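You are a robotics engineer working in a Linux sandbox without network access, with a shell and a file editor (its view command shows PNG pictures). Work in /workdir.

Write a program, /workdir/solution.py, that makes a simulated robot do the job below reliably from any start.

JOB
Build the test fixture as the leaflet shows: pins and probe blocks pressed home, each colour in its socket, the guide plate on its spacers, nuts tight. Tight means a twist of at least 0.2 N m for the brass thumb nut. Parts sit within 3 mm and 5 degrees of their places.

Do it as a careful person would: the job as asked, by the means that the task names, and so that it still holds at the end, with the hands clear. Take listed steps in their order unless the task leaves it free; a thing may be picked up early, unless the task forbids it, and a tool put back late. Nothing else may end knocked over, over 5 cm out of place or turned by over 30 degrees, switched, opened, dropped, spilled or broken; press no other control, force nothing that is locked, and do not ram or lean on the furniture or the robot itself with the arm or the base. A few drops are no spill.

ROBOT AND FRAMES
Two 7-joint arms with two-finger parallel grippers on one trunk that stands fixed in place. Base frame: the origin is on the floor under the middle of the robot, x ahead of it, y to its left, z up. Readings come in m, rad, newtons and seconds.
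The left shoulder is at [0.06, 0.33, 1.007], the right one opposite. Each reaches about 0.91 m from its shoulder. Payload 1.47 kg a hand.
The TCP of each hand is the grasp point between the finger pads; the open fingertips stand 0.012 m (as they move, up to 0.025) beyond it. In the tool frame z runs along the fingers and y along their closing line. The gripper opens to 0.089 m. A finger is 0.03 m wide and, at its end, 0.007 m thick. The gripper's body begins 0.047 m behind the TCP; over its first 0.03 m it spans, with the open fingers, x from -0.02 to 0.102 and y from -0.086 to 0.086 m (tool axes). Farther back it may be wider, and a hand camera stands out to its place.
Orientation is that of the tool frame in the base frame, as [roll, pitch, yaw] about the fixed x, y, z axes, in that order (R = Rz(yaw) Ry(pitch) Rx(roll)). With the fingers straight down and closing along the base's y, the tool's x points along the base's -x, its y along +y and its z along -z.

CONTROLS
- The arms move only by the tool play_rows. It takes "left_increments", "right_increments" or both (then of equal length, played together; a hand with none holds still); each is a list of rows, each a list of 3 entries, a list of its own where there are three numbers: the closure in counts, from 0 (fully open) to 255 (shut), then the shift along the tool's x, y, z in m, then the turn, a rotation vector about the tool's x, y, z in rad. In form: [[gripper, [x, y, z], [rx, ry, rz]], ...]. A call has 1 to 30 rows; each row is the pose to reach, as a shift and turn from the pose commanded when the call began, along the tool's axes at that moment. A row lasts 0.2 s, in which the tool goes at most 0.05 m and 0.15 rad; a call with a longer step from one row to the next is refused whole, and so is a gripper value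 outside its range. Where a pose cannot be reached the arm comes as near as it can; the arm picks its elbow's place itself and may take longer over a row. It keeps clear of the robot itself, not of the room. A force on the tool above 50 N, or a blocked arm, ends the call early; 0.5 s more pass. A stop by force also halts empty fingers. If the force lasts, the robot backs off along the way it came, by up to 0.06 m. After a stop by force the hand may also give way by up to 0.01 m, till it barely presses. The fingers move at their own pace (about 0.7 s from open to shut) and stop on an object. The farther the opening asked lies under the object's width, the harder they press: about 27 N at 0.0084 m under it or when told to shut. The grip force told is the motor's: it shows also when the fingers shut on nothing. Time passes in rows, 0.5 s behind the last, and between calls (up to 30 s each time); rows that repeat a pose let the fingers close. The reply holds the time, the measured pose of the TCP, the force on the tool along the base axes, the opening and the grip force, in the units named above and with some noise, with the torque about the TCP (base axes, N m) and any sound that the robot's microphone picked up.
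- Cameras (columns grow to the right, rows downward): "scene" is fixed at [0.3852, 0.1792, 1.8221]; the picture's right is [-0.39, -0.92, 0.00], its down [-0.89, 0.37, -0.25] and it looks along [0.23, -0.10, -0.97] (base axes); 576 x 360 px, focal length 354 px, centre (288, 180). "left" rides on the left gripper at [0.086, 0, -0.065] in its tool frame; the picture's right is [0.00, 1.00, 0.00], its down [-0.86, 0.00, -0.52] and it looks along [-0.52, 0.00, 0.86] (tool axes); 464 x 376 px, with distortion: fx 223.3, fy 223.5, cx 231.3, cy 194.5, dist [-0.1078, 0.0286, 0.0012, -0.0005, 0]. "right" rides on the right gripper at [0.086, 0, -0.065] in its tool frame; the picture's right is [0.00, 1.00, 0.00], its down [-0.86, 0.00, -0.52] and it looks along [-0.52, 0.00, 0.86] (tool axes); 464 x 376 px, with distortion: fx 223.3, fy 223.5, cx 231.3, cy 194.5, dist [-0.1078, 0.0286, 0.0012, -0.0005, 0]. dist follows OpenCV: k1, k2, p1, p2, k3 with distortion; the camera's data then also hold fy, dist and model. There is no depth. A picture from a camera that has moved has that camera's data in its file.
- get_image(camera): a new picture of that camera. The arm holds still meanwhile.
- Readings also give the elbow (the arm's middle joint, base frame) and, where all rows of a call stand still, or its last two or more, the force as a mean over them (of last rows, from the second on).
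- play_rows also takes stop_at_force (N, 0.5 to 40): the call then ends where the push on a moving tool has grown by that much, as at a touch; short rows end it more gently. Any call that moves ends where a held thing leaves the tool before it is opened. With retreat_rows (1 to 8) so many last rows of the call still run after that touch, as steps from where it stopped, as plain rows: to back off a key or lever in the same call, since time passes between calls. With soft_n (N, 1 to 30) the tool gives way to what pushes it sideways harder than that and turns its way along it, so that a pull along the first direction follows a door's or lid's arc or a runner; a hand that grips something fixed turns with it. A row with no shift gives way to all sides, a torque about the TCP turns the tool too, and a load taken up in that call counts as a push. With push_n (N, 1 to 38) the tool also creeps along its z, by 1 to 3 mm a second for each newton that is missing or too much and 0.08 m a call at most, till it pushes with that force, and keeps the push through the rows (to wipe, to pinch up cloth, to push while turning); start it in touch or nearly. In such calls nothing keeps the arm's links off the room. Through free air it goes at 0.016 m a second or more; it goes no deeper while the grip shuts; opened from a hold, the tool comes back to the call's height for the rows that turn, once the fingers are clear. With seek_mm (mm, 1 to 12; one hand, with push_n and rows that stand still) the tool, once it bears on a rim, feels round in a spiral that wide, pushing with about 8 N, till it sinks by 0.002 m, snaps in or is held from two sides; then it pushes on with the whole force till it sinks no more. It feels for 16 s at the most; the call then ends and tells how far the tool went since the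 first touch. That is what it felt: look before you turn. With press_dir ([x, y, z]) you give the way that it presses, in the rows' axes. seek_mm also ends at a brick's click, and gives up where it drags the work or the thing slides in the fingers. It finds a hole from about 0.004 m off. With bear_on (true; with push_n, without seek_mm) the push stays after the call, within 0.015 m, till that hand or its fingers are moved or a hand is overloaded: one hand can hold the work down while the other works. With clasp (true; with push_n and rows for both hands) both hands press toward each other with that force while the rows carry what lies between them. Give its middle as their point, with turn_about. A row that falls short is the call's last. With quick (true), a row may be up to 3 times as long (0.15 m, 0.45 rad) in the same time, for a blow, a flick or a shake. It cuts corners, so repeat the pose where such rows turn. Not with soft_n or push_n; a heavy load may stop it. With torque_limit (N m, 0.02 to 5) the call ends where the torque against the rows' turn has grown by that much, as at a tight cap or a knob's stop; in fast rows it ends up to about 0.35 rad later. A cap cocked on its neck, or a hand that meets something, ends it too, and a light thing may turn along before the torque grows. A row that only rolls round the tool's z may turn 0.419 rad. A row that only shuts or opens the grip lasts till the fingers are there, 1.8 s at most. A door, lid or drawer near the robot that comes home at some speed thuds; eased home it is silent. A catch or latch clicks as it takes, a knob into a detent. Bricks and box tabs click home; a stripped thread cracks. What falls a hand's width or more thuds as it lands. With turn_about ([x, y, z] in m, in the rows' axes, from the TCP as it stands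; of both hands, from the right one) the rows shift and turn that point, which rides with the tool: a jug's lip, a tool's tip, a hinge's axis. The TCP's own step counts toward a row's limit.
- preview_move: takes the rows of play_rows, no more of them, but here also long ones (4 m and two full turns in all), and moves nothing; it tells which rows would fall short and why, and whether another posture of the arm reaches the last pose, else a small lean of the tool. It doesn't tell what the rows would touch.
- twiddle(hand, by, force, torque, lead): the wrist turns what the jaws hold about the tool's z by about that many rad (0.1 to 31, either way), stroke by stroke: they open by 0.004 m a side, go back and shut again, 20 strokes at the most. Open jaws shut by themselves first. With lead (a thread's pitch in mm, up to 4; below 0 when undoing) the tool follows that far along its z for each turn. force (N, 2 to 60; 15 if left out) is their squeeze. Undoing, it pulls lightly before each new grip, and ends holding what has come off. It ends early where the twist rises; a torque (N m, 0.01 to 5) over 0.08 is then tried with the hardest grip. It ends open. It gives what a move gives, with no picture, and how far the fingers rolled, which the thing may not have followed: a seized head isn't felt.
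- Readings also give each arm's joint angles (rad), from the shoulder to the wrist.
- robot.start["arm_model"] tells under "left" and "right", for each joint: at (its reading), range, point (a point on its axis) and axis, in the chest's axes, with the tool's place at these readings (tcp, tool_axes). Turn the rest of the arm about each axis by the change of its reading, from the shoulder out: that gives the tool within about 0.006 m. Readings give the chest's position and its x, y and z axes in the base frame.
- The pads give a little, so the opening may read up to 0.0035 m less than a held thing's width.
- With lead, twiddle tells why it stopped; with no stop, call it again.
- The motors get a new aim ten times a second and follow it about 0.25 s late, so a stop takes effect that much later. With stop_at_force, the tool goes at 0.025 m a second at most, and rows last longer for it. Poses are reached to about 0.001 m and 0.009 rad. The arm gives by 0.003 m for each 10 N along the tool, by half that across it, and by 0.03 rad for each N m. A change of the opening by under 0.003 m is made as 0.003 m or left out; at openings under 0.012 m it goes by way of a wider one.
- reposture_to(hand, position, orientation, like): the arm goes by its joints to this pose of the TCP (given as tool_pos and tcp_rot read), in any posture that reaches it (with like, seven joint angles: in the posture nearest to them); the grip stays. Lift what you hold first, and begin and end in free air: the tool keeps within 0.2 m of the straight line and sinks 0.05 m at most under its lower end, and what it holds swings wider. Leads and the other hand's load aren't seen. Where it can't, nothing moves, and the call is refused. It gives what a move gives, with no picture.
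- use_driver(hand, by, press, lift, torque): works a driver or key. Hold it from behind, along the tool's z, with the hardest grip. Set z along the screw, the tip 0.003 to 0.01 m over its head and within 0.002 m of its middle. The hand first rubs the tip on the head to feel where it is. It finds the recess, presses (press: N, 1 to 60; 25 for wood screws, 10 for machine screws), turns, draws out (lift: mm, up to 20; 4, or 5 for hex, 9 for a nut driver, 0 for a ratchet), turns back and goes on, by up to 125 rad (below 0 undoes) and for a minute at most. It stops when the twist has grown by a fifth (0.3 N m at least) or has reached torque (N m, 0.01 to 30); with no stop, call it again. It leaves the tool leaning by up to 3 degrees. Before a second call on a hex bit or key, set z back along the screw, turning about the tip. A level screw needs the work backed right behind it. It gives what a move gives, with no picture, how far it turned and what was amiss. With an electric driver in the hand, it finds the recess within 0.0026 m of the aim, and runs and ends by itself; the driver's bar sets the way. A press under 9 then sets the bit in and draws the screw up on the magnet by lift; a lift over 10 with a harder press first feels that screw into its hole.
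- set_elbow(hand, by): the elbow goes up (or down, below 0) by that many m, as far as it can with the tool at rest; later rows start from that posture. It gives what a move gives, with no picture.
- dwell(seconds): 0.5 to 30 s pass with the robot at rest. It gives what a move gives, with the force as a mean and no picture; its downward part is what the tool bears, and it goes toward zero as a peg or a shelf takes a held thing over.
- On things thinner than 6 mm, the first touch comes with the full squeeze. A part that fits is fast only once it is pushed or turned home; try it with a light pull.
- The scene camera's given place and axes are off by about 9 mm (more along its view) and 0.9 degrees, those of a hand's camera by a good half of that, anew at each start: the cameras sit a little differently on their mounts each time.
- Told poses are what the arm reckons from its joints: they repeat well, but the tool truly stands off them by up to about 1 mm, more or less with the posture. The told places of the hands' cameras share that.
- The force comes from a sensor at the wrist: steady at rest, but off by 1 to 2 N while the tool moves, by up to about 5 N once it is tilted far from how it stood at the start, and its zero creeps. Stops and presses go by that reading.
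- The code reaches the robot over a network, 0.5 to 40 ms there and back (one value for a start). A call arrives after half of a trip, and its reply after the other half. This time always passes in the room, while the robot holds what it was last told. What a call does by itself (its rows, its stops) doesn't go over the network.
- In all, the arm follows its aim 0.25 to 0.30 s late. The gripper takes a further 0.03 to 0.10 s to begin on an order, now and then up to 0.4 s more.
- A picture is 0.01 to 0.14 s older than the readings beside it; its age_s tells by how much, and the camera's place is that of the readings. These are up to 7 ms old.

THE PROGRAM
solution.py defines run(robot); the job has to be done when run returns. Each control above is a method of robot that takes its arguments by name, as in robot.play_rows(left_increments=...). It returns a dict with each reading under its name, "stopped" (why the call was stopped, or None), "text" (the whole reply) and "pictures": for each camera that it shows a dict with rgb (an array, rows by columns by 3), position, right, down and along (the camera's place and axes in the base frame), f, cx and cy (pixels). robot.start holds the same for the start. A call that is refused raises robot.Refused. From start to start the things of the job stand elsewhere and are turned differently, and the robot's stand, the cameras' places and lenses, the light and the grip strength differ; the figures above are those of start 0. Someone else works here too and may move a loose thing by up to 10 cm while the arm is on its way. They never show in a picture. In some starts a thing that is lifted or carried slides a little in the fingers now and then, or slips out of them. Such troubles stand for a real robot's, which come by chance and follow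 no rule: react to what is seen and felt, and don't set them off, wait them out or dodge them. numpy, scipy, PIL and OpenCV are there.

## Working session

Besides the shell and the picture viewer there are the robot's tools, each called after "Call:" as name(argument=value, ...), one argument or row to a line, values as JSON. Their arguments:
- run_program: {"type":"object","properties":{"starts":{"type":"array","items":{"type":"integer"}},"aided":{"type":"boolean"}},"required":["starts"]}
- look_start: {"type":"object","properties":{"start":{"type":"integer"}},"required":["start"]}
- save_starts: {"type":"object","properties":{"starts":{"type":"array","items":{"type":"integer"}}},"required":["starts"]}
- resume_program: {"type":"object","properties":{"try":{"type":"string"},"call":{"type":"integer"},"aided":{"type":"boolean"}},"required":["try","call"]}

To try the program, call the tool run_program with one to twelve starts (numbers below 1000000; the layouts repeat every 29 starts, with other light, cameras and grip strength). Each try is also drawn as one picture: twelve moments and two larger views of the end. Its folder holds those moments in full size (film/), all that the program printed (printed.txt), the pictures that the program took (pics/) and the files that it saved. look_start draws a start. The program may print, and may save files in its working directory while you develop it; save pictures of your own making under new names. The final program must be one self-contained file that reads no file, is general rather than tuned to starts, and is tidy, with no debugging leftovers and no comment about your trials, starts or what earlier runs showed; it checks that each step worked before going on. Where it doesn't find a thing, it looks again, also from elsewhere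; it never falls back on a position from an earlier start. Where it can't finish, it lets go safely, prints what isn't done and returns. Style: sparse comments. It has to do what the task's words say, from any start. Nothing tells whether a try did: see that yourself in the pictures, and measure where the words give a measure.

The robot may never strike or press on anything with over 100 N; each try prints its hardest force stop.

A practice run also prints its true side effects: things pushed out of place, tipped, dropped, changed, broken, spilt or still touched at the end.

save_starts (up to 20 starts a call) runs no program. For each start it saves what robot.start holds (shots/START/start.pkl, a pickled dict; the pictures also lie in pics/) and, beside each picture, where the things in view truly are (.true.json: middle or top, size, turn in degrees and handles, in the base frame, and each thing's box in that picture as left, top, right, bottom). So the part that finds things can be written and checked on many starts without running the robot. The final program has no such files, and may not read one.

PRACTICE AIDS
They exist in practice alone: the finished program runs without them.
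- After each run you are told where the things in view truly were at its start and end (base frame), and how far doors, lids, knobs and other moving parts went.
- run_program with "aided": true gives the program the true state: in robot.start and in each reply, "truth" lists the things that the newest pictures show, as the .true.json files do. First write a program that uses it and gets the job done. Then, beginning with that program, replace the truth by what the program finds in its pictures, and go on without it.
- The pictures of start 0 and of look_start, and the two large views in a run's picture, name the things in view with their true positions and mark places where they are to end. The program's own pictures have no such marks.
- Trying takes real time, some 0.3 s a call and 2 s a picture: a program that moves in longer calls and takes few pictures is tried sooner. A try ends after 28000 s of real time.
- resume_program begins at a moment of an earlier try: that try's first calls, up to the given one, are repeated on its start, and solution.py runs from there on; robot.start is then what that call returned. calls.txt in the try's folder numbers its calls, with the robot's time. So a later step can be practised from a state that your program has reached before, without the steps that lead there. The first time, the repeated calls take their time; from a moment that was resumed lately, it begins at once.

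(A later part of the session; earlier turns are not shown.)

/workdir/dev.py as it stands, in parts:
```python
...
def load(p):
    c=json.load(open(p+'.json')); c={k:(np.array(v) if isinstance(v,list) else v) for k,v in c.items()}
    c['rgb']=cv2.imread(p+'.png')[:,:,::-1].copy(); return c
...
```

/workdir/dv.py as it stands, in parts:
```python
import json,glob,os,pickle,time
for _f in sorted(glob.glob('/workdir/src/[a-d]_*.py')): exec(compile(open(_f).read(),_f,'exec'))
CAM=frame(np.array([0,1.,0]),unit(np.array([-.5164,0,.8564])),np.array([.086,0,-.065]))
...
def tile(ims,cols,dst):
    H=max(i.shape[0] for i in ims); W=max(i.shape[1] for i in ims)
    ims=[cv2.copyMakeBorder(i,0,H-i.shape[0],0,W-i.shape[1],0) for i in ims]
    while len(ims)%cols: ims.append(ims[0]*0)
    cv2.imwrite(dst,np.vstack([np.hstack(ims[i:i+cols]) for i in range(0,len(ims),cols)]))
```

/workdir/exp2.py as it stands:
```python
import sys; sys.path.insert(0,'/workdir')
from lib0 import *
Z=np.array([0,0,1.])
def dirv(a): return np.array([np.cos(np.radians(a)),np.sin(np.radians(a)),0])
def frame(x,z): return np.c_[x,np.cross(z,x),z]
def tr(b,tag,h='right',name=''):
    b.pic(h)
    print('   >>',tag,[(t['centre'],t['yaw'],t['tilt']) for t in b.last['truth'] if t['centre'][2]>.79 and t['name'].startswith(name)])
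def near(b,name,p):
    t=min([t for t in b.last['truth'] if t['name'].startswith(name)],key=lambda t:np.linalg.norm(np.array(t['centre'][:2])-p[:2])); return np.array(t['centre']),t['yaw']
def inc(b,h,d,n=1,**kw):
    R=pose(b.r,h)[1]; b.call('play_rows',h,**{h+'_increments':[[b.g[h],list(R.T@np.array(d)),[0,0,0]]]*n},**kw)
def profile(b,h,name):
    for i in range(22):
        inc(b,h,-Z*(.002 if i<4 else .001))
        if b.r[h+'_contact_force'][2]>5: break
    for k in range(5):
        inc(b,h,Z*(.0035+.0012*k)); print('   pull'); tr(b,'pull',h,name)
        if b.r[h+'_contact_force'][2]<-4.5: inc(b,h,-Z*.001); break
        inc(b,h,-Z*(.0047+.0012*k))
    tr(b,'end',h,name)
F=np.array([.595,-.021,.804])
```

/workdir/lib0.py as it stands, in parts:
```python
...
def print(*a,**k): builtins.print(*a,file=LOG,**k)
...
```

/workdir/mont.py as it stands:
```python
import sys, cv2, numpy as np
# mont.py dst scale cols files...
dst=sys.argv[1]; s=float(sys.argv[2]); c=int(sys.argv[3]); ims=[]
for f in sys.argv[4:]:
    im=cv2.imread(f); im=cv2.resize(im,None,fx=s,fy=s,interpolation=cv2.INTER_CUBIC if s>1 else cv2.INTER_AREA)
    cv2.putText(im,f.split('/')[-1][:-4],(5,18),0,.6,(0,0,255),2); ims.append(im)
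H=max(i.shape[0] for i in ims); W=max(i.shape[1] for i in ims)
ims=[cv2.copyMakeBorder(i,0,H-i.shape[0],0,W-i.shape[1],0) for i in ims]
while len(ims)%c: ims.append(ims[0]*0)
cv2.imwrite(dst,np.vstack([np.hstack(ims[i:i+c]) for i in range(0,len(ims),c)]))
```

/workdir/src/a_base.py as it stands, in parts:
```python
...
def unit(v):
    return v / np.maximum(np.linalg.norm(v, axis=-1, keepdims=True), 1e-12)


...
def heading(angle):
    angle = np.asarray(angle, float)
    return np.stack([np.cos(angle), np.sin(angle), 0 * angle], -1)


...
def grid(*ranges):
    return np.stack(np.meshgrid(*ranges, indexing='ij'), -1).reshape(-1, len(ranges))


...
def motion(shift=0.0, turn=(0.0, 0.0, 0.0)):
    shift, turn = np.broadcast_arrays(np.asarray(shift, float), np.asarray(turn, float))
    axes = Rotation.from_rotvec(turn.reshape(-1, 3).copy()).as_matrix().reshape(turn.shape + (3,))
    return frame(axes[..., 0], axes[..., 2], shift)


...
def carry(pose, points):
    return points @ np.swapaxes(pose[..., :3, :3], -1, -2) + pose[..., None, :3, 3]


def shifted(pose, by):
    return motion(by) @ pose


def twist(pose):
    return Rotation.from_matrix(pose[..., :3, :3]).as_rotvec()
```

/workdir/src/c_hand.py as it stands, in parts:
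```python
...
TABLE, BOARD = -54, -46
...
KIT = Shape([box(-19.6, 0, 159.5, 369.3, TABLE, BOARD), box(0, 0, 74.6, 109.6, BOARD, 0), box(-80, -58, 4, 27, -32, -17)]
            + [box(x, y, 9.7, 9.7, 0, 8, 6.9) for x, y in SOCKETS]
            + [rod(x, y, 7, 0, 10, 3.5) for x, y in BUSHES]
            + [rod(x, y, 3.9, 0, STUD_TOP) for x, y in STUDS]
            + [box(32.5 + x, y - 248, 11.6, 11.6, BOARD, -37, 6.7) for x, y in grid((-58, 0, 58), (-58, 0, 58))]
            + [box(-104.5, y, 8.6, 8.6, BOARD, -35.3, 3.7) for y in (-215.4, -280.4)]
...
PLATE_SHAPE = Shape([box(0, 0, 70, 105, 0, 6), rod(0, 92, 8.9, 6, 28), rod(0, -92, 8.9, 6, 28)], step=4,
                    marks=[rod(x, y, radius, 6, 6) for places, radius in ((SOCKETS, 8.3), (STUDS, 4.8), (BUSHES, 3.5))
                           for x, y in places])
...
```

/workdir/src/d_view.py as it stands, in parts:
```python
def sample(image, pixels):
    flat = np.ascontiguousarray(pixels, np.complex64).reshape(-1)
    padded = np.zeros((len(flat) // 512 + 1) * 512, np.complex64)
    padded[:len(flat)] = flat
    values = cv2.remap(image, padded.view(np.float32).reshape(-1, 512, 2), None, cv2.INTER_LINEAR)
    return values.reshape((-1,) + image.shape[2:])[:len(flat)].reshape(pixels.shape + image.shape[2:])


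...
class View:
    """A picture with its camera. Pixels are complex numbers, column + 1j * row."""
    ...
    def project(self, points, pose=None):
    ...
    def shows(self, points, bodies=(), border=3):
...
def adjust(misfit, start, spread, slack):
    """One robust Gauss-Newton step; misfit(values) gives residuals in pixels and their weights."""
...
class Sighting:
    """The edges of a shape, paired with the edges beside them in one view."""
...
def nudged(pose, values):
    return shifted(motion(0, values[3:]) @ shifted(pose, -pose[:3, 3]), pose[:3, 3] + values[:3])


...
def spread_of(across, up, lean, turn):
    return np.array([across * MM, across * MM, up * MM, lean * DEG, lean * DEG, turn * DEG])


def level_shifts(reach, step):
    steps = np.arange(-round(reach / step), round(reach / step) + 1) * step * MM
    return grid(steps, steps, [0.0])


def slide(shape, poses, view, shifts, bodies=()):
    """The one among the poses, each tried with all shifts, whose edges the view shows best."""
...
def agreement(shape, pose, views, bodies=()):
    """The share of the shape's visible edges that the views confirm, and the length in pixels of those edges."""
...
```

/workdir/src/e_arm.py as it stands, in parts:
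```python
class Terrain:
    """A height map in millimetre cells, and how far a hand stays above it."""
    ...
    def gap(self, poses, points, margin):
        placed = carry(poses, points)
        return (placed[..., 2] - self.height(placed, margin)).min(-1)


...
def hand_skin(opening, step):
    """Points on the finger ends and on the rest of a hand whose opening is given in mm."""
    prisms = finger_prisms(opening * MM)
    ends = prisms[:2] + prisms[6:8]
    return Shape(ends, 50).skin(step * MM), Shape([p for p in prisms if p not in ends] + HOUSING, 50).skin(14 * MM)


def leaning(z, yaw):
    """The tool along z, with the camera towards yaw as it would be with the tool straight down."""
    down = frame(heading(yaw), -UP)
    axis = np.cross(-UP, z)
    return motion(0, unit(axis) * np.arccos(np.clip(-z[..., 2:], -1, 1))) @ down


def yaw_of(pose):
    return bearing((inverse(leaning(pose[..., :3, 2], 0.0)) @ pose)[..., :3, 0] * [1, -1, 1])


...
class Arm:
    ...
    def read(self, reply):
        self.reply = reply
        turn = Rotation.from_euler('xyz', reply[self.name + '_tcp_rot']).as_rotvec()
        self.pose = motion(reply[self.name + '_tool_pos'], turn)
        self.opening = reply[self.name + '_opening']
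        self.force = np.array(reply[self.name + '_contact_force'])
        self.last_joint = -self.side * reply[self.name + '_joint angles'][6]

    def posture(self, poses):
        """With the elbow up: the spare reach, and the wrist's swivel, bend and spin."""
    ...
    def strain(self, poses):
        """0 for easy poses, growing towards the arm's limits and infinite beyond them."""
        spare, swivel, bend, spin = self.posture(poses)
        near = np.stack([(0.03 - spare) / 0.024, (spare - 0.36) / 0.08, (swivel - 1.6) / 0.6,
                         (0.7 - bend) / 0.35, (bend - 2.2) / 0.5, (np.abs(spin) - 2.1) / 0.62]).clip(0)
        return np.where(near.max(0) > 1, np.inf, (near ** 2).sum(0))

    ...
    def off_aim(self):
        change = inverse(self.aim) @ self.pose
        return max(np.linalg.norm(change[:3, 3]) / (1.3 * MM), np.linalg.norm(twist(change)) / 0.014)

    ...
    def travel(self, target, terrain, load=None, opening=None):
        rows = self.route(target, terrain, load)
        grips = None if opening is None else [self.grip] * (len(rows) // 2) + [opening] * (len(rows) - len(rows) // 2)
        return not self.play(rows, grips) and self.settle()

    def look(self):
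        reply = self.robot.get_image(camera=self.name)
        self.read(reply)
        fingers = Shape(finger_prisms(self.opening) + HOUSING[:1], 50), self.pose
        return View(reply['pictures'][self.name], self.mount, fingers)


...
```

View /workdir/v/all_scene_a.png

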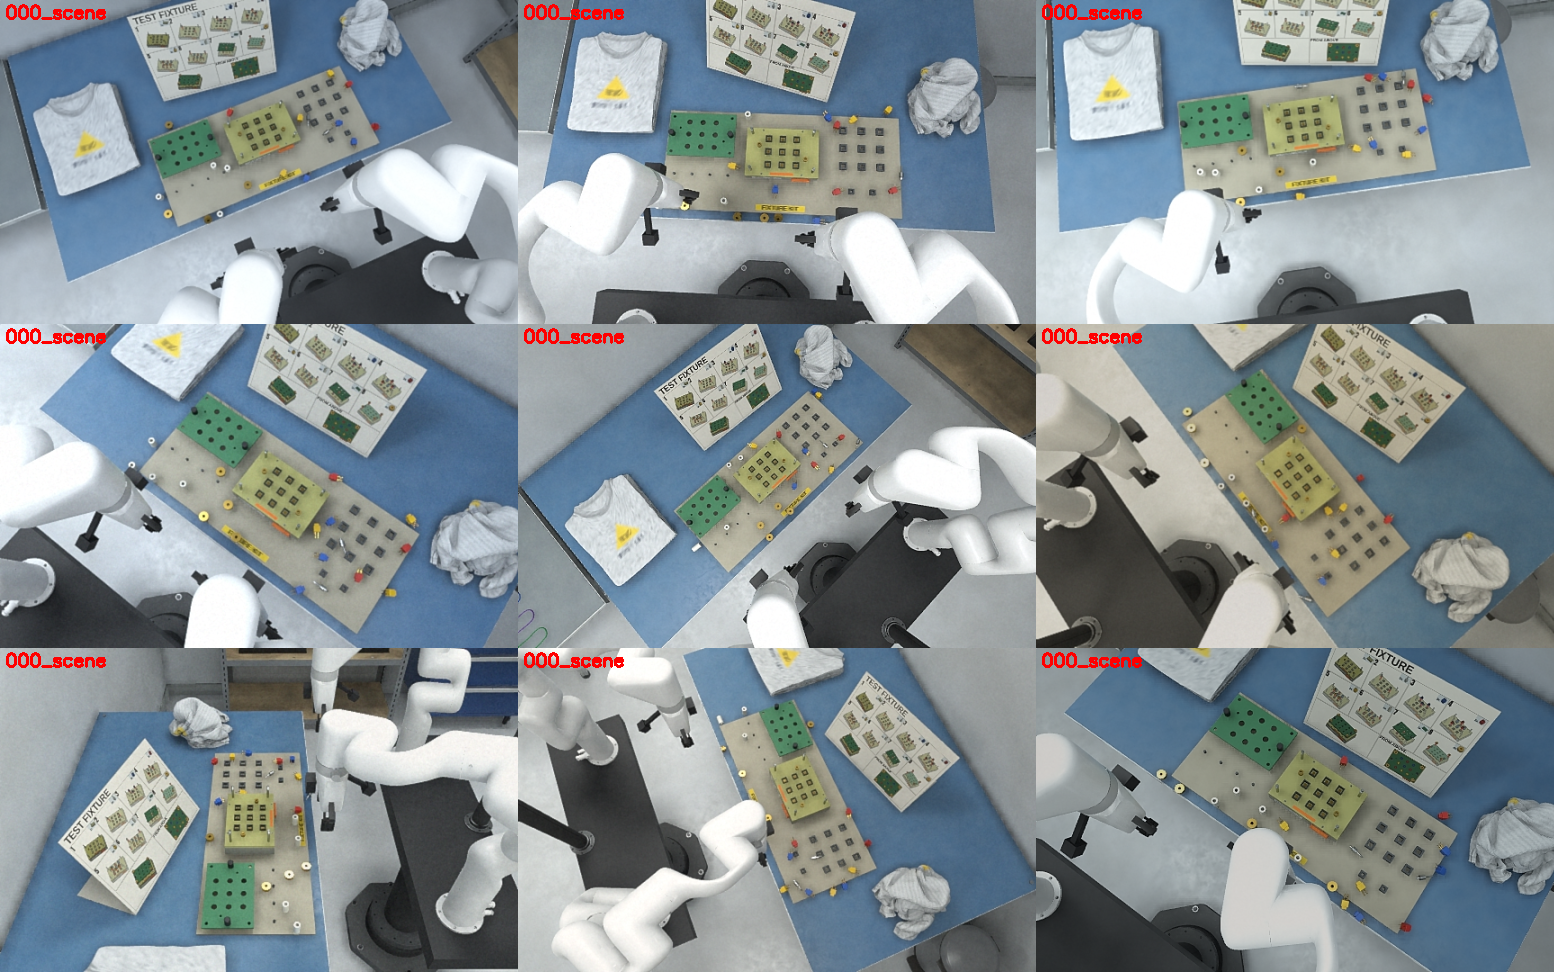

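```bash
cd /workdir && ls runs/003_start19/pics runs/004_start13/pics runs/005_start1/pics | grep png | tr '\n' ' '; python3 mont.py v/a.png 1.1 3 $(ls runs/004_start13/pics/*_right.png | head -5) $(ls runs/004_start13/pics/*_left.png | head -4); cat s1.py | head -60
```

```text
000_left.png 000_right.png 000_scene.png 000_left.png 000_right.png 000_scene.png 004_right.png 006_right.png 008_right.png 012_right.png 014_right.png 016_right.png 018_right.png 022_right.png 024_right.png 026_left.png 029_left.png 030_scene.png 000_left.png 000_right.png 000_scene.png 015_right.png 017_right.png 019_right.png 022_right.png 024_right.png 026_right.png 028_right.png 030_right.png 032_right.png 035_right.png from dv import *
ims=[]
for n in range(29):
    st=pickle.load(open(f'shots/{n}/start.pkl','rb')); tr=json.load(open(f'shots/{n}/pics/000_scene.true.json'))['things']
    F=np.r_[np.array([t for t in tr if 'plate' in t['name']][0]['centre'][:2])-[.055,.2563],.75]
    v=View(st['pictures']['scene'],np.eye(4))
    xs=np.arange(.5,-.26,-.004); ys=np.arange(.75,-.75,-.004)
    P=grid(xs,ys,[0.]).reshape(len(xs),len(ys),3)+F
    im=sample(v.rgb,v.project(P)).astype(np.uint8)[:,:,::-1].copy(); cv2.putText(im,str(n),(3,15),0,.5,(0,0,255),2); ims.append(im)
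tile(ims,5,'v/a.png')
```

View /workdir/v/a.png

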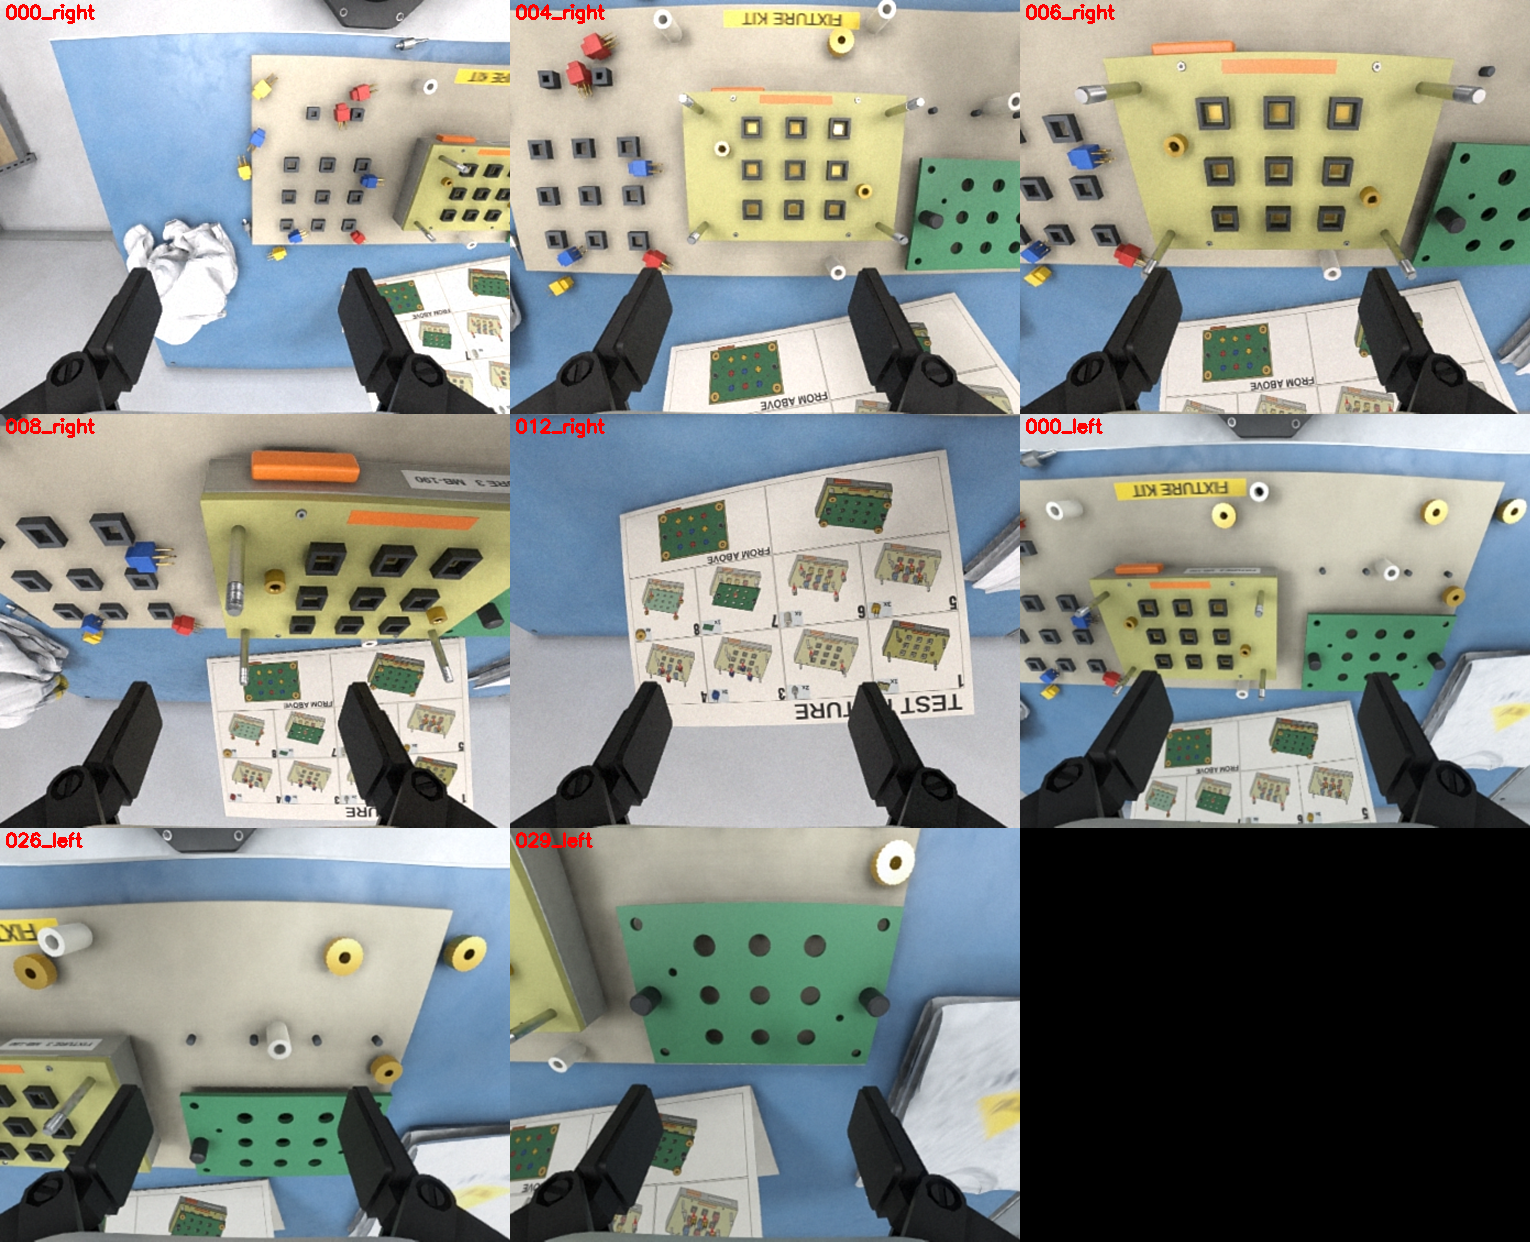

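```bash
cd /workdir && python3 -c "
import pickle,numpy as np
np.set_printoptions(precision=2,suppress=True,linewidth=200)
for n in range(29):
    s=pickle.load(open(f'shots/{n}/start.pkl','rb'))
    print(n,np.array(s['left_tool_pos']),np.array(s['right_tool_pos']),s['pictures']['scene']['position'],round(s['left_joint angles'][6],1),round(s['right_joint angles'][6],1),round(s['left_joint angles'][2],1),round(s['right_joint angles'][2],1),np.array(s['chest position']))
print(s['arm_model']['left'])
"
```

```text
0 [0.34 0.2  1.12] [ 0.39 -0.05  1.1 ] [0.39 0.18 1.82] -2.3 -2.5 -0.5 0.1 [-0.    0.    1.01]
1 [0.39 0.07 1.08] [ 0.37 -0.28  1.1 ] [0.49 0.18 1.77] -2.5 -2.4 -0.0 -0.7 [ 0.   -0.    1.01]
2 [0.46 0.38 1.06] [ 0.45 -0.12  1.04] [0.44 0.04 1.8 ] 2.8 -2.6 0.7 -0.1 [0.   0.   1.01]
3 [0.42 0.19 1.02] [ 0.34 -0.19  1.11] [ 0.34 -0.08  1.8 ] -2.7 -2.4 -0.3 -0.4 [-0.   -0.    1.01]
4 [0.35 0.17 1.1 ] [ 0.41 -0.21  1.02] [0.33 0.11 1.81] -2.4 -2.4 -0.4 -0.8 [0.   0.   1.01]
5 [0.42 0.19 1.06] [ 0.42 -0.19  1.05] [ 0.12 -0.43  2.19] -2.7 -2.4 -0.3 -0.9 [-0.   -0.    1.01]
6 [0.36 0.15 1.12] [ 0.43 -0.18  1.06] [ 0.48 -0.37  1.77] -2.4 -2.4 -0.4 -0.9 [0.   0.   1.01]
7 [0.44 0.14 1.04] [ 0.34 -0.62  1.09] [ 0.39 -0.04  1.92] -2.5 2.4 -0.7 -0.0 [-0.   -0.    1.01]
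8 [0.46 0.08 1.05] [ 0.38 -0.26  1.11] [0.33 0.17 1.78] -2.6 -2.4 0.1 -0.7 [ 0.   -0.    1.01]
9 [0.41 0.22 1.06] [ 0.45 -0.12  1.05] [ 0.23 -0.24  2.17] -2.4 -2.6 -0.8 -0.2 [0.   0.   1.01]
10 [0.36 0.16 1.11] [ 0.36 -0.15  1.1 ] [ 0.39 -0.02  1.84] -2.4 -2.4 -0.4 -0.4 [ 0.   -0.    1.01]
11 [0.37 0.13 1.08] [ 0.35 -0.18  1.1 ] [ 0.51 -0.17  1.82] -2.4 -2.4 -0.4 -0.4 [-0.   -0.    1.01]
12 [0.38 0.11 1.06] [ 0.35 -0.17  1.12] [ 0.39 -0.18  1.82] -2.5 -2.4 -0.2 -0.4 [ 0.   -0.    1.01]
13 [0.46 0.03 0.99] [ 0.48 -0.44  1.07] [ 0.16 -0.15  1.83] -2.5 2.7 0.2 0.7 [0.   0.   1.01]
14 [0.45 0.2  1.02] [ 0.35 -0.18  1.11] [ 0.39 -0.26  1.8 ] -2.6 -2.4 -0.9 -0.4 [ 0.   -0.    1.01]
15 [0.34 0.2  1.12] [ 0.44 -0.14  1.06] [0.44 0.18 1.81] -2.4 -2.5 -0.4 -0.9 [-0.    0.    1.01]
16 [0.36 0.16 1.12] [ 0.36 -0.16  1.1 ] [0.43 0.08 1.82] -2.4 -2.4 -0.4 -0.4 [-0.    0.    1.01]
17 [0.45 0.24 1.07] [ 0.44 -0.15  1.04] [0.27 0.24 1.79] -2.7 -2.5 -0.8 -0.9 [-0.   -0.    1.01]
18 [0.36 0.15 1.11] [ 0.41 -0.21  1.08] [ 0.49 -0.18  1.78] -2.4 -2.4 -0.4 -0.8 [-0.   -0.    1.01]
19 [0.44 0.14 1.02] [ 0.4  -0.23  1.07] [0.13 0.14 1.8 ] -2.5 -2.4 -0.8 -0.8 [-0.    0.    1.01]
20 [0.39 0.25 1.07] [ 0.38 -0.1   1.08] [ 0.43 -0.18  1.8 ] -2.3 -2.5 -0.8 -0.2 [0.   0.   1.01]
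21 [0.45 0.22 1.04] [ 0.43 -0.17  1.04] [0.61 0.95 1.84] -2.6 -2.4 -0.8 -0.9 [ 0.   -0.    1.01]
22 [0.45 0.12 1.02] [ 0.39 -0.25  1.06] [0.33 0.85 1.76] -2.6 -2.4 -0.4 -0.7 [ 0.   -0.    1.01]
23 [0.35 0.17 1.09] [ 0.38 -0.09  1.12] [ 0.4  -0.    1.84] -2.4 -2.5 -0.4 -0.2 [ 0.   -0.    1.01]
24 [0.38 0.1  1.12] [ 0.42 -0.2   1.03] [ 0.4  -0.04  1.9 ] -2.5 -2.4 -0.2 -0.8 [-0.   -0.    1.01]
25 [0.39 0.07 1.12] [ 0.46 -0.31  1.04] [ 0.42 -0.57  2.16] -2.5 -2.8 0.1 -0.9 [ 0.   -0.    1.01]
26 [0.41 0.22 1.06] [ 0.43 -0.17  1.06] [0.43 0.3  1.79] -2.7 -2.4 -0.3 -0.9 [-0.   -0.    1.01]
27 [0.38 0.11 1.1 ] [ 0.43 -0.16  1.05] [ 0.4  -0.23  1.83] -2.5 -2.4 -0.2 -0.9 [-0.   -0.    1.01]
28 [0.38 0.1  1.06] [ 0.42 -0.28  1.06] [ 0.41 -0.29  1.83] -2.5 -2.4 -0.2 -0.9 [-0.    0.    1.01]
{'at': [0.89396, -0.31189, -0.23457, 2.07223, -0.07173, 1.37427, -2.45603], 'range': [[-3.05433, 3.05433], [-2.02458, 2.05949], [-3.05433, 3.05433], [-0.05236, 3.15905], [-3.05433, 3.05433], [-1.65806, 3.10669], [-3.05433, 3.05433]], 'point': [[0.06, 0.33, 0.0], [0.06, 0.33, 0.0], [0.0037, 0.4001, 0.2789], [0.0436, 0.3698, 0.2945], [0.3191, 0.1523, 0.3033], [0.3191, 0.1523, 0.3033], [0.3779, 0.1042, 0.2062]], 'axis': [[0.0, 0.0, -1.0], [0.7795, 0.6264, 0.0], [0.1922, -0.2392, -0.9518], [0.6196, 0.7817, -0.0713], [-0.7597, 0.6201, 0.1958], [0.6322, 0.7748, -0.0011], [0.0011, 0.0006, 1.0]], 'slides': [False, False, False, False, False, False, False], 'tcp': [0.3778, 0.1041, 0.0564], 'tool_axes': [[-1.0, -0.0013, 0.0011], [-0.0013, 1.0, -0.0006], [-0.0011, -0.0006, -1.0]]}
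```

```bash
cd /workdir && python3 - <<'E'
import re
s=open('src/e_arm.py').read()
s=s.replace('''    def look(self):
''','''    def vantages(self, target, span, terrain, sight=-UP, spin=None):
        """Poses, the best first, from which the camera sees the target along about the given line of sight."""
        lean, way, yaw = (grid(np.arange(2, 55, 10), np.arange(0, 360, 20), np.arange(0, 360, 20)) * DEG).T
        tools = leaning(slanted(lean, way), yaw)
        rays = tools[:, :3, :3] @ CAMERA[:3, :3] @ unit(np.array([0, -0.15, 1]))
        poses = shifted(tools, target - span * rays - (tools @ CAMERA)[:, :3, 3])
        cost = self.strain(poses) + 40 * (1 - rays @ unit(sight))
        cost += np.abs(self.posture(poses)[3] - (self.last_joint if spin is None else spin)) * (0.3 if spin is None else 3)
        points = np.concatenate(hand_skin(round(self.opening / MM), 8))
        order = np.argsort(cost)[:min(400, np.isfinite(cost).sum())]
        return poses[order][terrain.gap(poses[order], points, 15) > 15 * MM]

    def look(self):
''')
s=s.replace('''def yaw_of(pose):''','''def slanted(lean, way):
    return heading(way) * np.sin(lean)[..., None] - UP * np.cos(lean)[..., None]


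def yaw_of(pose):''')
open('src/e_arm.py','w').write(s)
E
cat > src/g_scene.py <<'E'
def top_view(view, corner, step, cells):
    """The picture as it falls on a level grid, and which cells it covers."""
    points = grid(np.arange(cells[0]) * step, np.arange(cells[1]) * step, [0.0]) + corner
    seen = view.shows(points).reshape(cells)
    return sample(view.rgb, view.project(points)).reshape(*cells, 3) * seen[..., None], seen


def find_slab(view, tint, half, height):
    """Where a level rectangle with this tint stands out most from its surroundings."""
    corner, step = np.array([0.2, -0.7, height]), 4 * MM
    colours, _ = top_view(view, corner, step, (230, 350))
    tints = np.clip(tint(colours) / (colours.max(-1) + 20), 0, 0.3).astype(np.float32)
    offsets, best = grid(np.arange(-40, 41) * step, np.arange(-40, 41) * step, [0.0]), []
    for yaw in np.arange(-30, 31, 3) * DEG:
        beyond = (np.abs(carry(motion(0, -yaw * UP), offsets)[:, :2]) - half).max(1).reshape(81, 81)
        rim = (beyond > 0) & (beyond < 20 * MM)
        scores = cv2.filter2D(tints, -1, ((beyond <= 0) / (beyond <= 0).sum() - rim / rim.sum()).astype(np.float32))
        cell = np.unravel_index(scores.argmax(), scores.shape)
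        best.append((scores.max(), motion(corner + np.array([*cell, 0]) * step, yaw * UP)))
    score, pose = max(best, key=lambda b: b[0])
    return pose if score > 0.04 else None


def calibrate(views, kit, spread, bodies):
    """Finds how the camera of these views sits on its mount and where the kit stands."""
    poses = [slide(KIT, [kit], view, level_shifts(30, 2), bodies) for view in views]
    values, spread = np.zeros(12), np.r_[spread, [6 * MM] * 3, [0.7 * DEG] * 3]
    for reach, slacks in ((4, (20, 5, 2)), (3, (1,)), (2, (0.7,)), (1, (0.5,))):
        seen = [Sighting(view, KIT, pose, reach, bodies) for view, pose in zip(views, poses)]
        weights = np.concatenate([s.weights for s in seen])

        def misfit(trial):
            moved, mount = nudged(kit, trial[:6]), motion(trial[6:9], trial[9:])
            return np.concatenate([s.misfit(moved, s.view.told @ mount) for s in seen]), weights
        for slack in slacks:
            values = adjust(misfit, values, spread, slack)
        poses = [nudged(kit, values[:6])] * len(views)
        for view in views:
            view.mount = motion(values[6:9], values[9:])
    return poses[0]
E
cat > build.py <<'E'
import glob,sys
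parts=[open(f).read().strip('\n') for f in sorted(glob.glob('/workdir/src/*.py'))]
text='\n\n\n'.join(parts)+'\n'
for extra in sys.argv[1:]: text+='\n\n'+open('/workdir/'+extra).read()
open('/workdir/solution.py','w').write(text)
compile(text,'solution.py','exec'); print(len(text.splitlines()),'lines')
E
sed -i 's/\[a-d\]_\*.py/[a-z]_*.py/' dv.py
cat > s2.py <<'E'
from dv import *
np.set_printoptions(precision=1,suppress=True,linewidth=200)
ims=[]
for n in range(29):
    st=pickle.load(open(f'shots/{n}/start.pkl','rb')); tr=json.load(open(f'shots/{n}/pics/000_scene.true.json'))['things']
    F=np.r_[np.array([t for t in tr if 'plate' in t['name']][0]['centre'][:2])-[.055,.2563],.804]
    v=View(st['pictures']['scene'],np.eye(4)); t=time.time()
    k=find_slab(v,lambda c:c[...,:2].min(-1)-c[...,2],np.array([.075,.11]),.804)
    p=find_slab(v,lambda c:c[...,1]-c[...,::2].max(-1),np.array([.07,.105]),.776)
    T=motion(F); k2=calibrate([v],T,spread_of(.01,.01,.001,.001),[(PLATE_SHAPE,T@motion([.055,.2563,-.034]))])
    print(n,(k[:3,3]-F)*1e3,twist(k)[2]/DEG,(p[:3,3]-F)*1e3,round(twist(p)[2]/DEG),v.mount[:3,3]*1e3,twist(v.mount)/DEG,np.round(agreement(KIT,T,[v]),2),round(time.time()-t,1))
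E
python3 s2.py
```

```text
0 [29.  -1.7  0. ] -3.0000000000000004 [ 85.  258.3 -28. ] 0 [4.4 0.7 7.4] [-1.3  0.3 -0.1] [   0.6 3111.1] 0.7
1 [-1.  12.3  0. ] 0.0 [ 55.  268.3 -28. ] 0 [8.4 2.  9.1] [ 0.6 -0.1  0.3] [   0.6 3736.3] 0.7
2 [-31.   -1.7   0. ] 0.0 [ 21.  246.3 -28. ] 0 [  3.3 -10.1 -13.1] [ 1.1 -0.1 -0. ] [   0.6 3836.5] 0.7
3 [-11.   -9.7   0. ] 0.0 [ 41.  242.3 -28. ] 0 [ 1.3 -1.5 -0.6] [ 0.5 -0.6  0.6] [   0.6 3431.1] 0.7
4 [-5.  10.3  0. ] 0.0 [ 47.  266.3 -28. ] 0 [ 1.2  0.2 -6.8] [0.7 0.1 0.2] [   0.5 2957.7] 0.6
5 [-113.    14.3    0. ] 6.000000000000002 [ 59.  282.3 -28. ] 0 [-0.7  1.1  8.8] [-0.6  0.5 -0.5] [   0.4 3305.9] 0.7
6 [ -9.  -13.7   0. ] 0.0 [ 43.  234.3 -28. ] 0 [  2.2  -3.2 -20.3] [ 0.5 -0.1  0.2] [   0.6 3112. ] 0.7
7 [ -3.  -25.7   0. ] 0.0 [ 49.  226.3 -28. ] 0 [-10.3   3.8   1. ] [ 0.1 -0.9  0.7] [   0.6 3587.6] 0.7
8 [ -1.  -31.7   0. ] -3.0000000000000004 [ 59.  276.3 -28. ] 0 [ 4.8 -2.9 -1.9] [0.6 0.5 0.5] [   0.5 3928.3] 0.7
9 [  9.  -27.7   0. ] 3.0000000000000004 [ 61.  224.3 -28. ] 0 [-0.4  0.5 -0.6] [ 0.5 -1.  -0.3] [   0.5 3328.3] 0.7
10 [9.  8.3 0. ] 0.0 [ 65.  260.3 -28. ] 0 [ 1.6  5.8 -6. ] [-0.2  0.3  0.3] [   0.6 3295.1] 0.7
11 [-7.  20.3  0. ] 0.0 [ 49.  272.3 -28. ] 0 [ 9.7  5.5 -5.3] [-0.   0.5  0.1] [   0.7 4067.4] 0.7
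12 [ 3.  10.3  0. ] 0.0 [ 59.  262.3 -28. ] 0 [  1.7   1.7 -17.1] [-0.4  0.2  0.4] [   0.6 3891.9] 0.7
13 [-5.  -9.7  0. ] 0.0 [295.  -29.7 -28. ] -30 [ 1.1  6.5 -1.4] [ 0.5 -0.4 -0.4] [   0.6 4226.2] 0.7
14 [-23.    4.3   0. ] -3.0000000000000004 [ 33.  256.3 -28. ] 0 [ 8.2 -2.4  7.9] [ 0.5  0.6 -0.3] [   0.7 3506. ] 0.7
15 [13.  10.3  0. ] 3.0000000000000004 [ 65.  266.3 -28. ] 0 [ 4.1  1.8 -7.8] [-0.1  0.8  1. ] [   0.6 3384.4] 0.7
16 [-1.  -1.7  0. ] -3.0000000000000004 [ 55.  258.3 -28. ] 0 [-2.6  1.5 17.2] [-0.   0.1  0.4] [   0.6 2686.2] 0.7
17 [-13.   30.3   0. ] 0.0 [251.  -13.7 -28. ] -3 [  5.1  -3.1 -20.4] [ 1.5  0.3 -0.3] [   0.5 3499.6] 0.7
18 [-13.    0.3   0. ] 0.0 [ 43.  260.3 -28. ] 0 [0.2 1.  8.4] [ 0.4  0.7 -0.6] [   0.6 3546. ] 0.7
19 [15.  -3.7  0. ] 0.0 [ 311.  -187.7  -28. ] -30 [  7.6   8.5 -19. ] [-0.1  0.1 -0.1] [   0.5 3566.5] 0.7
20 [ 9.  -3.7  0. ] -3.0000000000000004 [ 69.  252.3 -28. ] 0 [-0.8  6.1  3.9] [-0.1 -0.4  0.2] [   0.7 3840.8] 0.7
21 [-13.   -1.7   0. ] 0.0 [ 43.  250.3 -28. ] 0 [  2.5  -6.4 -11.6] [-0.4 -0.7 -0.1] [   0.6 3074.6] 0.7
22 [-23.   44.3   0. ] 0.0 [ 33.  288.3 -28. ] 0 [  7.9 -16.3 -10. ] [ 0.3 -0.9  0.2] [   0.3 3156.2] 0.7
23 [-9.   4.3  0. ] 0.0 [ 47.  260.3 -28. ] 0 [ 3.3 -3.8 -2.5] [0.2 0.1 0.2] [   0.7 3579.6] 0.6
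24 [11.  16.3  0. ] 0.0 [ 67.  268.3 -28. ] 0 [  7.3   5.  -12.5] [ 0.   0.6 -0.4] [   0.6 4019.2] 0.6
25 [1.  0.3 0. ] 0.0 [ 57.  252.3 -28. ] 0 [-5.3 -1.6 -6.6] [-0.2  0.2 -0.3] [   0.6 2991.9] 0.6
26 [11.  20.3  0. ] 0.0 [ 67.  272.3 -28. ] 0 [ 5.6 -5.3  1.2] [ 0.4  0.7 -0.4] [   0.6 2951.9] 0.6
27 [-3.  16.3  0. ] -3.0000000000000004 [ 57.  272.3 -28. ] 0 [ 0.2  3.4 -6.7] [-0.3  0.9 -1.2] [   0.6 3951.6] 0.7
28 [-33.    6.3   0. ] 0.0 [ 23.  258.3 -28. ] 0 [-0.7 -3.9 -7.5] [ 1.   1.3 -0. ] [   0.6 3043.3] 0.6
```

```bash
cd /workdir && cat > s3.py <<'E'
from dv import *
ims=[]
for n in (5,8,13,18,22,19):
    st=pickle.load(open(f'shots/{n}/start.pkl','rb'))
    v=View(st['pictures']['scene'],np.eye(4))
    c,_=top_view(v,np.array([.2,-.7,.804]),.004,(230,350))
    t=(c[...,:2].min(-1)-c[...,2])/(c.max(-1)+20)
    ims.append(np.hstack([c[::-1,::-1,::-1].astype(np.uint8),np.dstack([np.clip(t*500,0,255).astype(np.uint8)[::-1,::-1]]*3)]))
tile(ims,2,'v/a.png')
E
python3 s3.py
```

```text
(no output)
```

View /workdir/v/a.png

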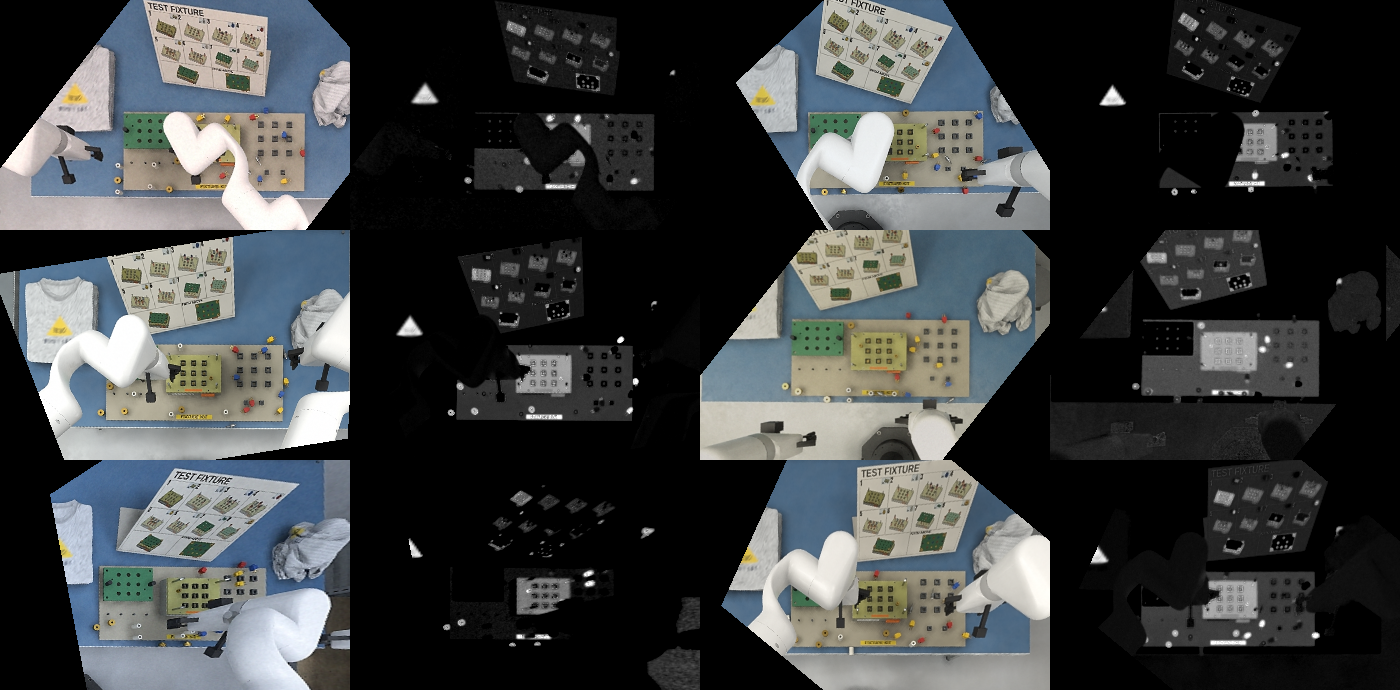

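```bash
cd /workdir && cat >> src/g_scene.py <<'E'


def deck_tint(colours):
    return colours[..., :2].min(-1) - colours[..., 2]


class Scene:
    def __init__(self, robot):
        self.robot, self.arms = robot, [Arm(robot, 'left'), Arm(robot, 'right')]
        self.kit = self.clutter = self.plate = None
        self.parts = []

    def at(self, x, y, z):
        return self.kit @ motion(np.array([x, y, z]) * MM)

    def bodies(self, without=None):
        return [(KIT, self.kit), (PLATE_SHAPE, self.plate)] + [(p.shape, p.pose) for p in self.parts if p is not without]

    def terrain(self, without=None):
        return None if self.kit is None else Terrain(self.kit, self.bodies(without), self.clutter)

    def park(self, arm):
        if not arm.parked:
            arm.travel(shifted(leaning(-UP, arm.side * 0.8), arm.shoulder + [0.17, arm.side * 0.17, 0.05]), self.terrain())
            arm.parked = True

    def use(self, arm):
        for other in self.arms:
            if other is not arm:
                self.park(other)

    def look_at(self, arm, target, span, sight=-UP, spin=None):
        self.use(arm)
        terrain = self.terrain()
        for pose in arm.vantages(target, span, terrain, sight, spin)[:1]:
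            arm.travel(pose, terrain)
        return arm.look()

    def overview(self):
        for arm in sorted(self.arms, key=lambda a: -a.side * a.pose[1, 3]):
            self.park(arm)
        return View(self.robot.get_image(camera='scene')['pictures']['scene'], np.eye(4))

    def sweep(self, arm):
        return [self.look_at(arm, self.at(x, arm.side * y, BOARD)[:3, 3], 0.26, spin=spin) for x, y, spin in SWEEP]

    def find_kit(self):
        wide = self.overview()
        self.kit = find_slab(wide, deck_tint, DECK_HALF, DECK_HEIGHT)
        self.plate = self.at(*PLATE_REST)
        views = {}
        for arm in self.arms:
            views[arm] = [self.look_at(arm, self.kit[:3, 3], 0.26, spin=spin) for spin in (1.3, -1.3)]
            first = arm is self.arms[0]
            if first:
                self.kit = find_slab(views[arm][0], deck_tint, DECK_HALF, DECK_HEIGHT)
            self.kit = calibrate(views[arm], self.kit, spread_of(20, 8, 0.1, 4), [])
            self.plate = self.at(*PLATE_REST)
            views[arm] += self.sweep(arm)
        return wide, views
E
cat >> src/c_hand.py <<'E'
DECK_HALF, DECK_HEIGHT = np.array([75, 110]) * MM, 0.804
PLATE_REST = 55, 256.3, -34
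SWEEP = (110, 60, -0.6), (100, 220, 0), (80, 380, 0.6), (-130, 380, 0.8), (-140, 220, 0), (-140, 60, -0.6)
E
cat > dev_tail.py <<'E'
import pickle as _pickle, time as _time, traceback as _tb
np.set_printoptions(precision=4, suppress=True, linewidth=200)
_LOG = open('log.txt', 'a')
def log(*a):
    print(*a, file=_LOG); _LOG.flush()
class Spy:
    def __init__(s, robot):
        s._r = robot; s.start = robot.start; s.Refused = robot.Refused; s.n = 0; s.truth = robot.start.get('truth'); s.t0 = _time.time(); s.t = 0
    def __getattr__(s, name):
        f = getattr(s._r, name)
        def call(**kw):
            r = f(**kw); s.n += 1; s.t = r.get('t', s.t)
            if r.get('truth'): s.truth = r['truth']
            short = {k: (len(v) if 'increments' in k else v) for k, v in kw.items()}
            hand = kw.get('hand') or kw.get('camera') or ('left' if 'left_increments' in kw else 'right')
            hand = 'right' if hand == 'scene' else hand
            log(f"  #{s.n} t={s.t:.0f} {name} {short} pos={r.get(hand + '_tool_pos')} op={r.get(hand + '_opening')} F={r.get(hand + '_contact_force')} q={np.round(r.get(hand + '_joint angles', 0), 1).tolist()}", r.get('stopped') or '', r.get('heard') or '')
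            return r
        return call
def pack(view, truth=None):
    return dict(rgb=view.rgb.astype(np.uint8), told=view.told, focal=view.focal, centre=view.centre, dist=view.dist, mount=view.mount,
                fingers=view.fingers and (view.fingers[0].prisms, view.fingers[1]), truth=truth)
E
cat > dev_survey.py <<'E'
def run(robot):
    spy = Spy(robot); data = []
    look = Arm.look
    def spied(arm):
        v = look(arm); data.append(dict(pack(v, spy.truth), arm=arm.name))
        log('   look', arm.name, 'posture', np.round(arm.posture(arm.pose), 2), 'last', arm.last_joint, 'off', arm.off_aim()); return v
    Arm.look = spied
    scene = Scene(spy)
    wide, views = scene.find_kit()
    _pickle.dump(dict(wide=pack(wide, robot.start.get('truth')), views=data, kit=scene.kit, start={k: v for k, v in robot.start.items() if k != 'pictures'}), open('survey.pkl', 'wb'))
    print('kit', scene.kit[:3, 3], 'calls', spy.n, 't', round(spy.t), 'real', round(_time.time() - spy.t0))
E
python3 build.py dev_tail.py dev_survey.py
```

```text
715 lines
```

Call:
run_program(
  starts=[0],
  aided=true,
)

```text
start 0: the program crashed; ended at 19 s after 7 calls; force stops 0; side effects: none; picture: runs/019_start0/film.png
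truly, at the start (base frame, m): green guide plate middle [0.75, 0.286, 0.784], turned -90.0 degrees; white spacer middle [0.655, 0.219, 0.774], turned -85.0 degrees; white spacer middle [0.629, 0.18, 0.774], turned -101.0 degrees; white spacer middle [0.499, 0.257, 0.766], turned 84.0 degrees; white spacer middle [0.627, 0.421, 0.766], turned -10.0 degrees; blue probe block middle [0.504, -0.057, 0.761], turned 130.0 degrees; red probe block middle [0.819, 0.095, 0.767], turned 129.0 degrees; blue probe block middle [0.634, -0.229, 0.767], turned -102.0 degrees; yellow probe block middle [0.808, -0.292, 0.767], turned 15.0 degrees; blue probe block middle [0.546, -0.251, 0.767], turned -20.0 degrees; red probe block middle [0.75, -0.327, 0.767], turned -80.0 degrees; red probe block middle [0.57, -0.354, 0.762], turned -75.0 degrees; yellow probe block middle [0.541, 0.019, 0.767], turned -54.0 degrees; yellow probe block middle [0.696, -0.116, 0.767], turned -29.0 degrees; tooling pin middle [0.686, -0.144, 0.765], turned 68.0 degrees; tooling pin middle [0.621, -0.189, 0.765], turned 13.0 degrees
truly, at the end (base frame, m): green guide plate middle [0.75, 0.286, 0.784], turned -90.0 degrees; white spacer middle [0.655, 0.219, 0.774], turned -85.0 degrees; white spacer middle [0.629, 0.18, 0.774], turned -101.0 degrees; white spacer middle [0.627, 0.421, 0.766], turned -10.0 degrees; blue probe block middle [0.504, -0.057, 0.761], turned 130.0 degrees; red probe block middle [0.819, 0.095, 0.767], turned 129.0 degrees; blue probe block middle [0.634, -0.229, 0.767], turned -102.0 degrees; yellow probe block middle [0.808, -0.292, 0.767], turned 15.0 degrees; blue probe block middle [0.546, -0.251, 0.767], turned -20.0 degrees; red probe block middle [0.75, -0.327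, 0.767], turned -80.0 degrees; red probe block middle [0.57, -0.354, 0.762], turned -75.0 degrees; yellow probe block middle [0.541, 0.019, 0.767], turned -54.0 degrees; yellow probe block middle [0.696, -0.116, 0.767], turned -29.0 degrees; tooling pin middle [0.686, -0.144, 0.765], turned 68.0 degrees; tooling pin middle [0.621, -0.189, 0.765], turned 13.0 degrees; brass thumb nut middle [0.566, 0.414, 0.758], turned 153.0 degrees
Traceback (most recent call last):
  File "solution.py", line 713, in run
    wide, views = scene.find_kit()
                  ~~~~~~~~~~~~~~^^
  File "solution.py", line 671, in find_kit
    views[arm] = [self.look_at(arm, self.kit[:3, 3], 0.26, spin=spin) for spin in (1.3, -1.3)]
                  ~~~~~~~~~~~~^^^^^^^^^^^^^^^^^^^^^^^^^^^^^^^^^^^^^^^
  File "solution.py", line 655, in look_at
    return arm.look()
           ~~~~~~~~^^
  File "solution.py", line 709, in spied
    v = look(arm); data.append(dict(pack(v, spy.truth), arm=arm.name))
  File "solution.py", line 565, in look
    self.read(reply)
    ~~~~~~~~~^^^^^^^
  File "solution.py", line 455, in read
    turn = Rotation.from_euler('xyz', reply[self.name + '_tcp_rot']).as_rotvec()
                                      ~~~~~^^^^^^^^^^^^^^^^^^^^^^^^
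KeyError: 'left_tcp_rot'
```

```bash
cd /workdir && cat runs/019_start0/log.txt; cat runs/019_start0/calls.txt; grep -n "def pic" -A8 exp2.py lib0.py | head -40
```

```text
  #1 t=7 play_rows {'left_increments': 30} pos=[0.2309, 0.4986, 1.0573] op=0.0888 F=[-0.4, -0.8, 0.0] q=[-0.2, -0.9, -0.3, 2.4, -0.3, 1.6, 0.3]  
  #2 t=7 play_rows {'left_increments': 1} pos=[0.2305, 0.5002, 1.0568] op=0.0888 F=[0.2, -0.1, 0.1] q=[-0.2, -0.9, -0.3, 2.4, -0.3, 1.6, 0.3]  
  #3 t=14 play_rows {'right_increments': 30} pos=[0.2308, -0.498, 1.057] op=0.0888 F=[0.1, -0.1, -0.2] q=[-0.7, -0.8, -0.1, 2.4, -0.0, 1.5, 0.1]  
  #4 t=15 play_rows {'right_increments': 1} pos=[0.2298, -0.5001, 1.0567] op=0.0888 F=[-0.1, 0.2, -0.1] q=[-0.7, -0.8, -0.1, 2.4, -0.0, 1.5, 0.1]  
  #5 t=15 get_image {'camera': 'scene'} pos=None op=None F=None q=0  
  #6 t=19 play_rows {'left_increments': 18} pos=[0.7102, 0.08, 0.9716] op=0.0888 F=[0.1, -0.2, 0.0] q=[0.3, 0.7, -0.1, 1.1, 0.5, 1.2, -1.3]  
  #7 t=19 get_image {'camera': 'left'} pos=None op=None F=None q=0  
1 6.6 s play_rows
2 7.3 s play_rows
3 13.9 s play_rows
4 14.6 s play_rows
5 14.7 s get_image
6 19.1 s play_rows
7 19.2 s get_image
lib0.py:67:    def pic(s,c):
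lib0.py-68-        r=s.robot.get_image(camera=c); s.last=r; return r['pictures'][c]
lib0.py-69-def MODEL(robot):
lib0.py-70-    return robot.start.get('arm_model') or pickle.load(open('/workdir/shots/0/start.pkl','rb'))['arm_model']
lib0.py-71-def counts(w): return int(round(255*(1-w/.0888)))
lib0.py-72-from motion import Arm, unit, heading, axes, turn, wrap, UP
lib0.py-73-def travel(b,h,p,R,top,g=None):
lib0.py-74-    a=Arm(h,MODEL(b.robot)[h],np.array(b.r['chest position']))
lib0.py-75-    if g is not None: b.g[h]=g
```

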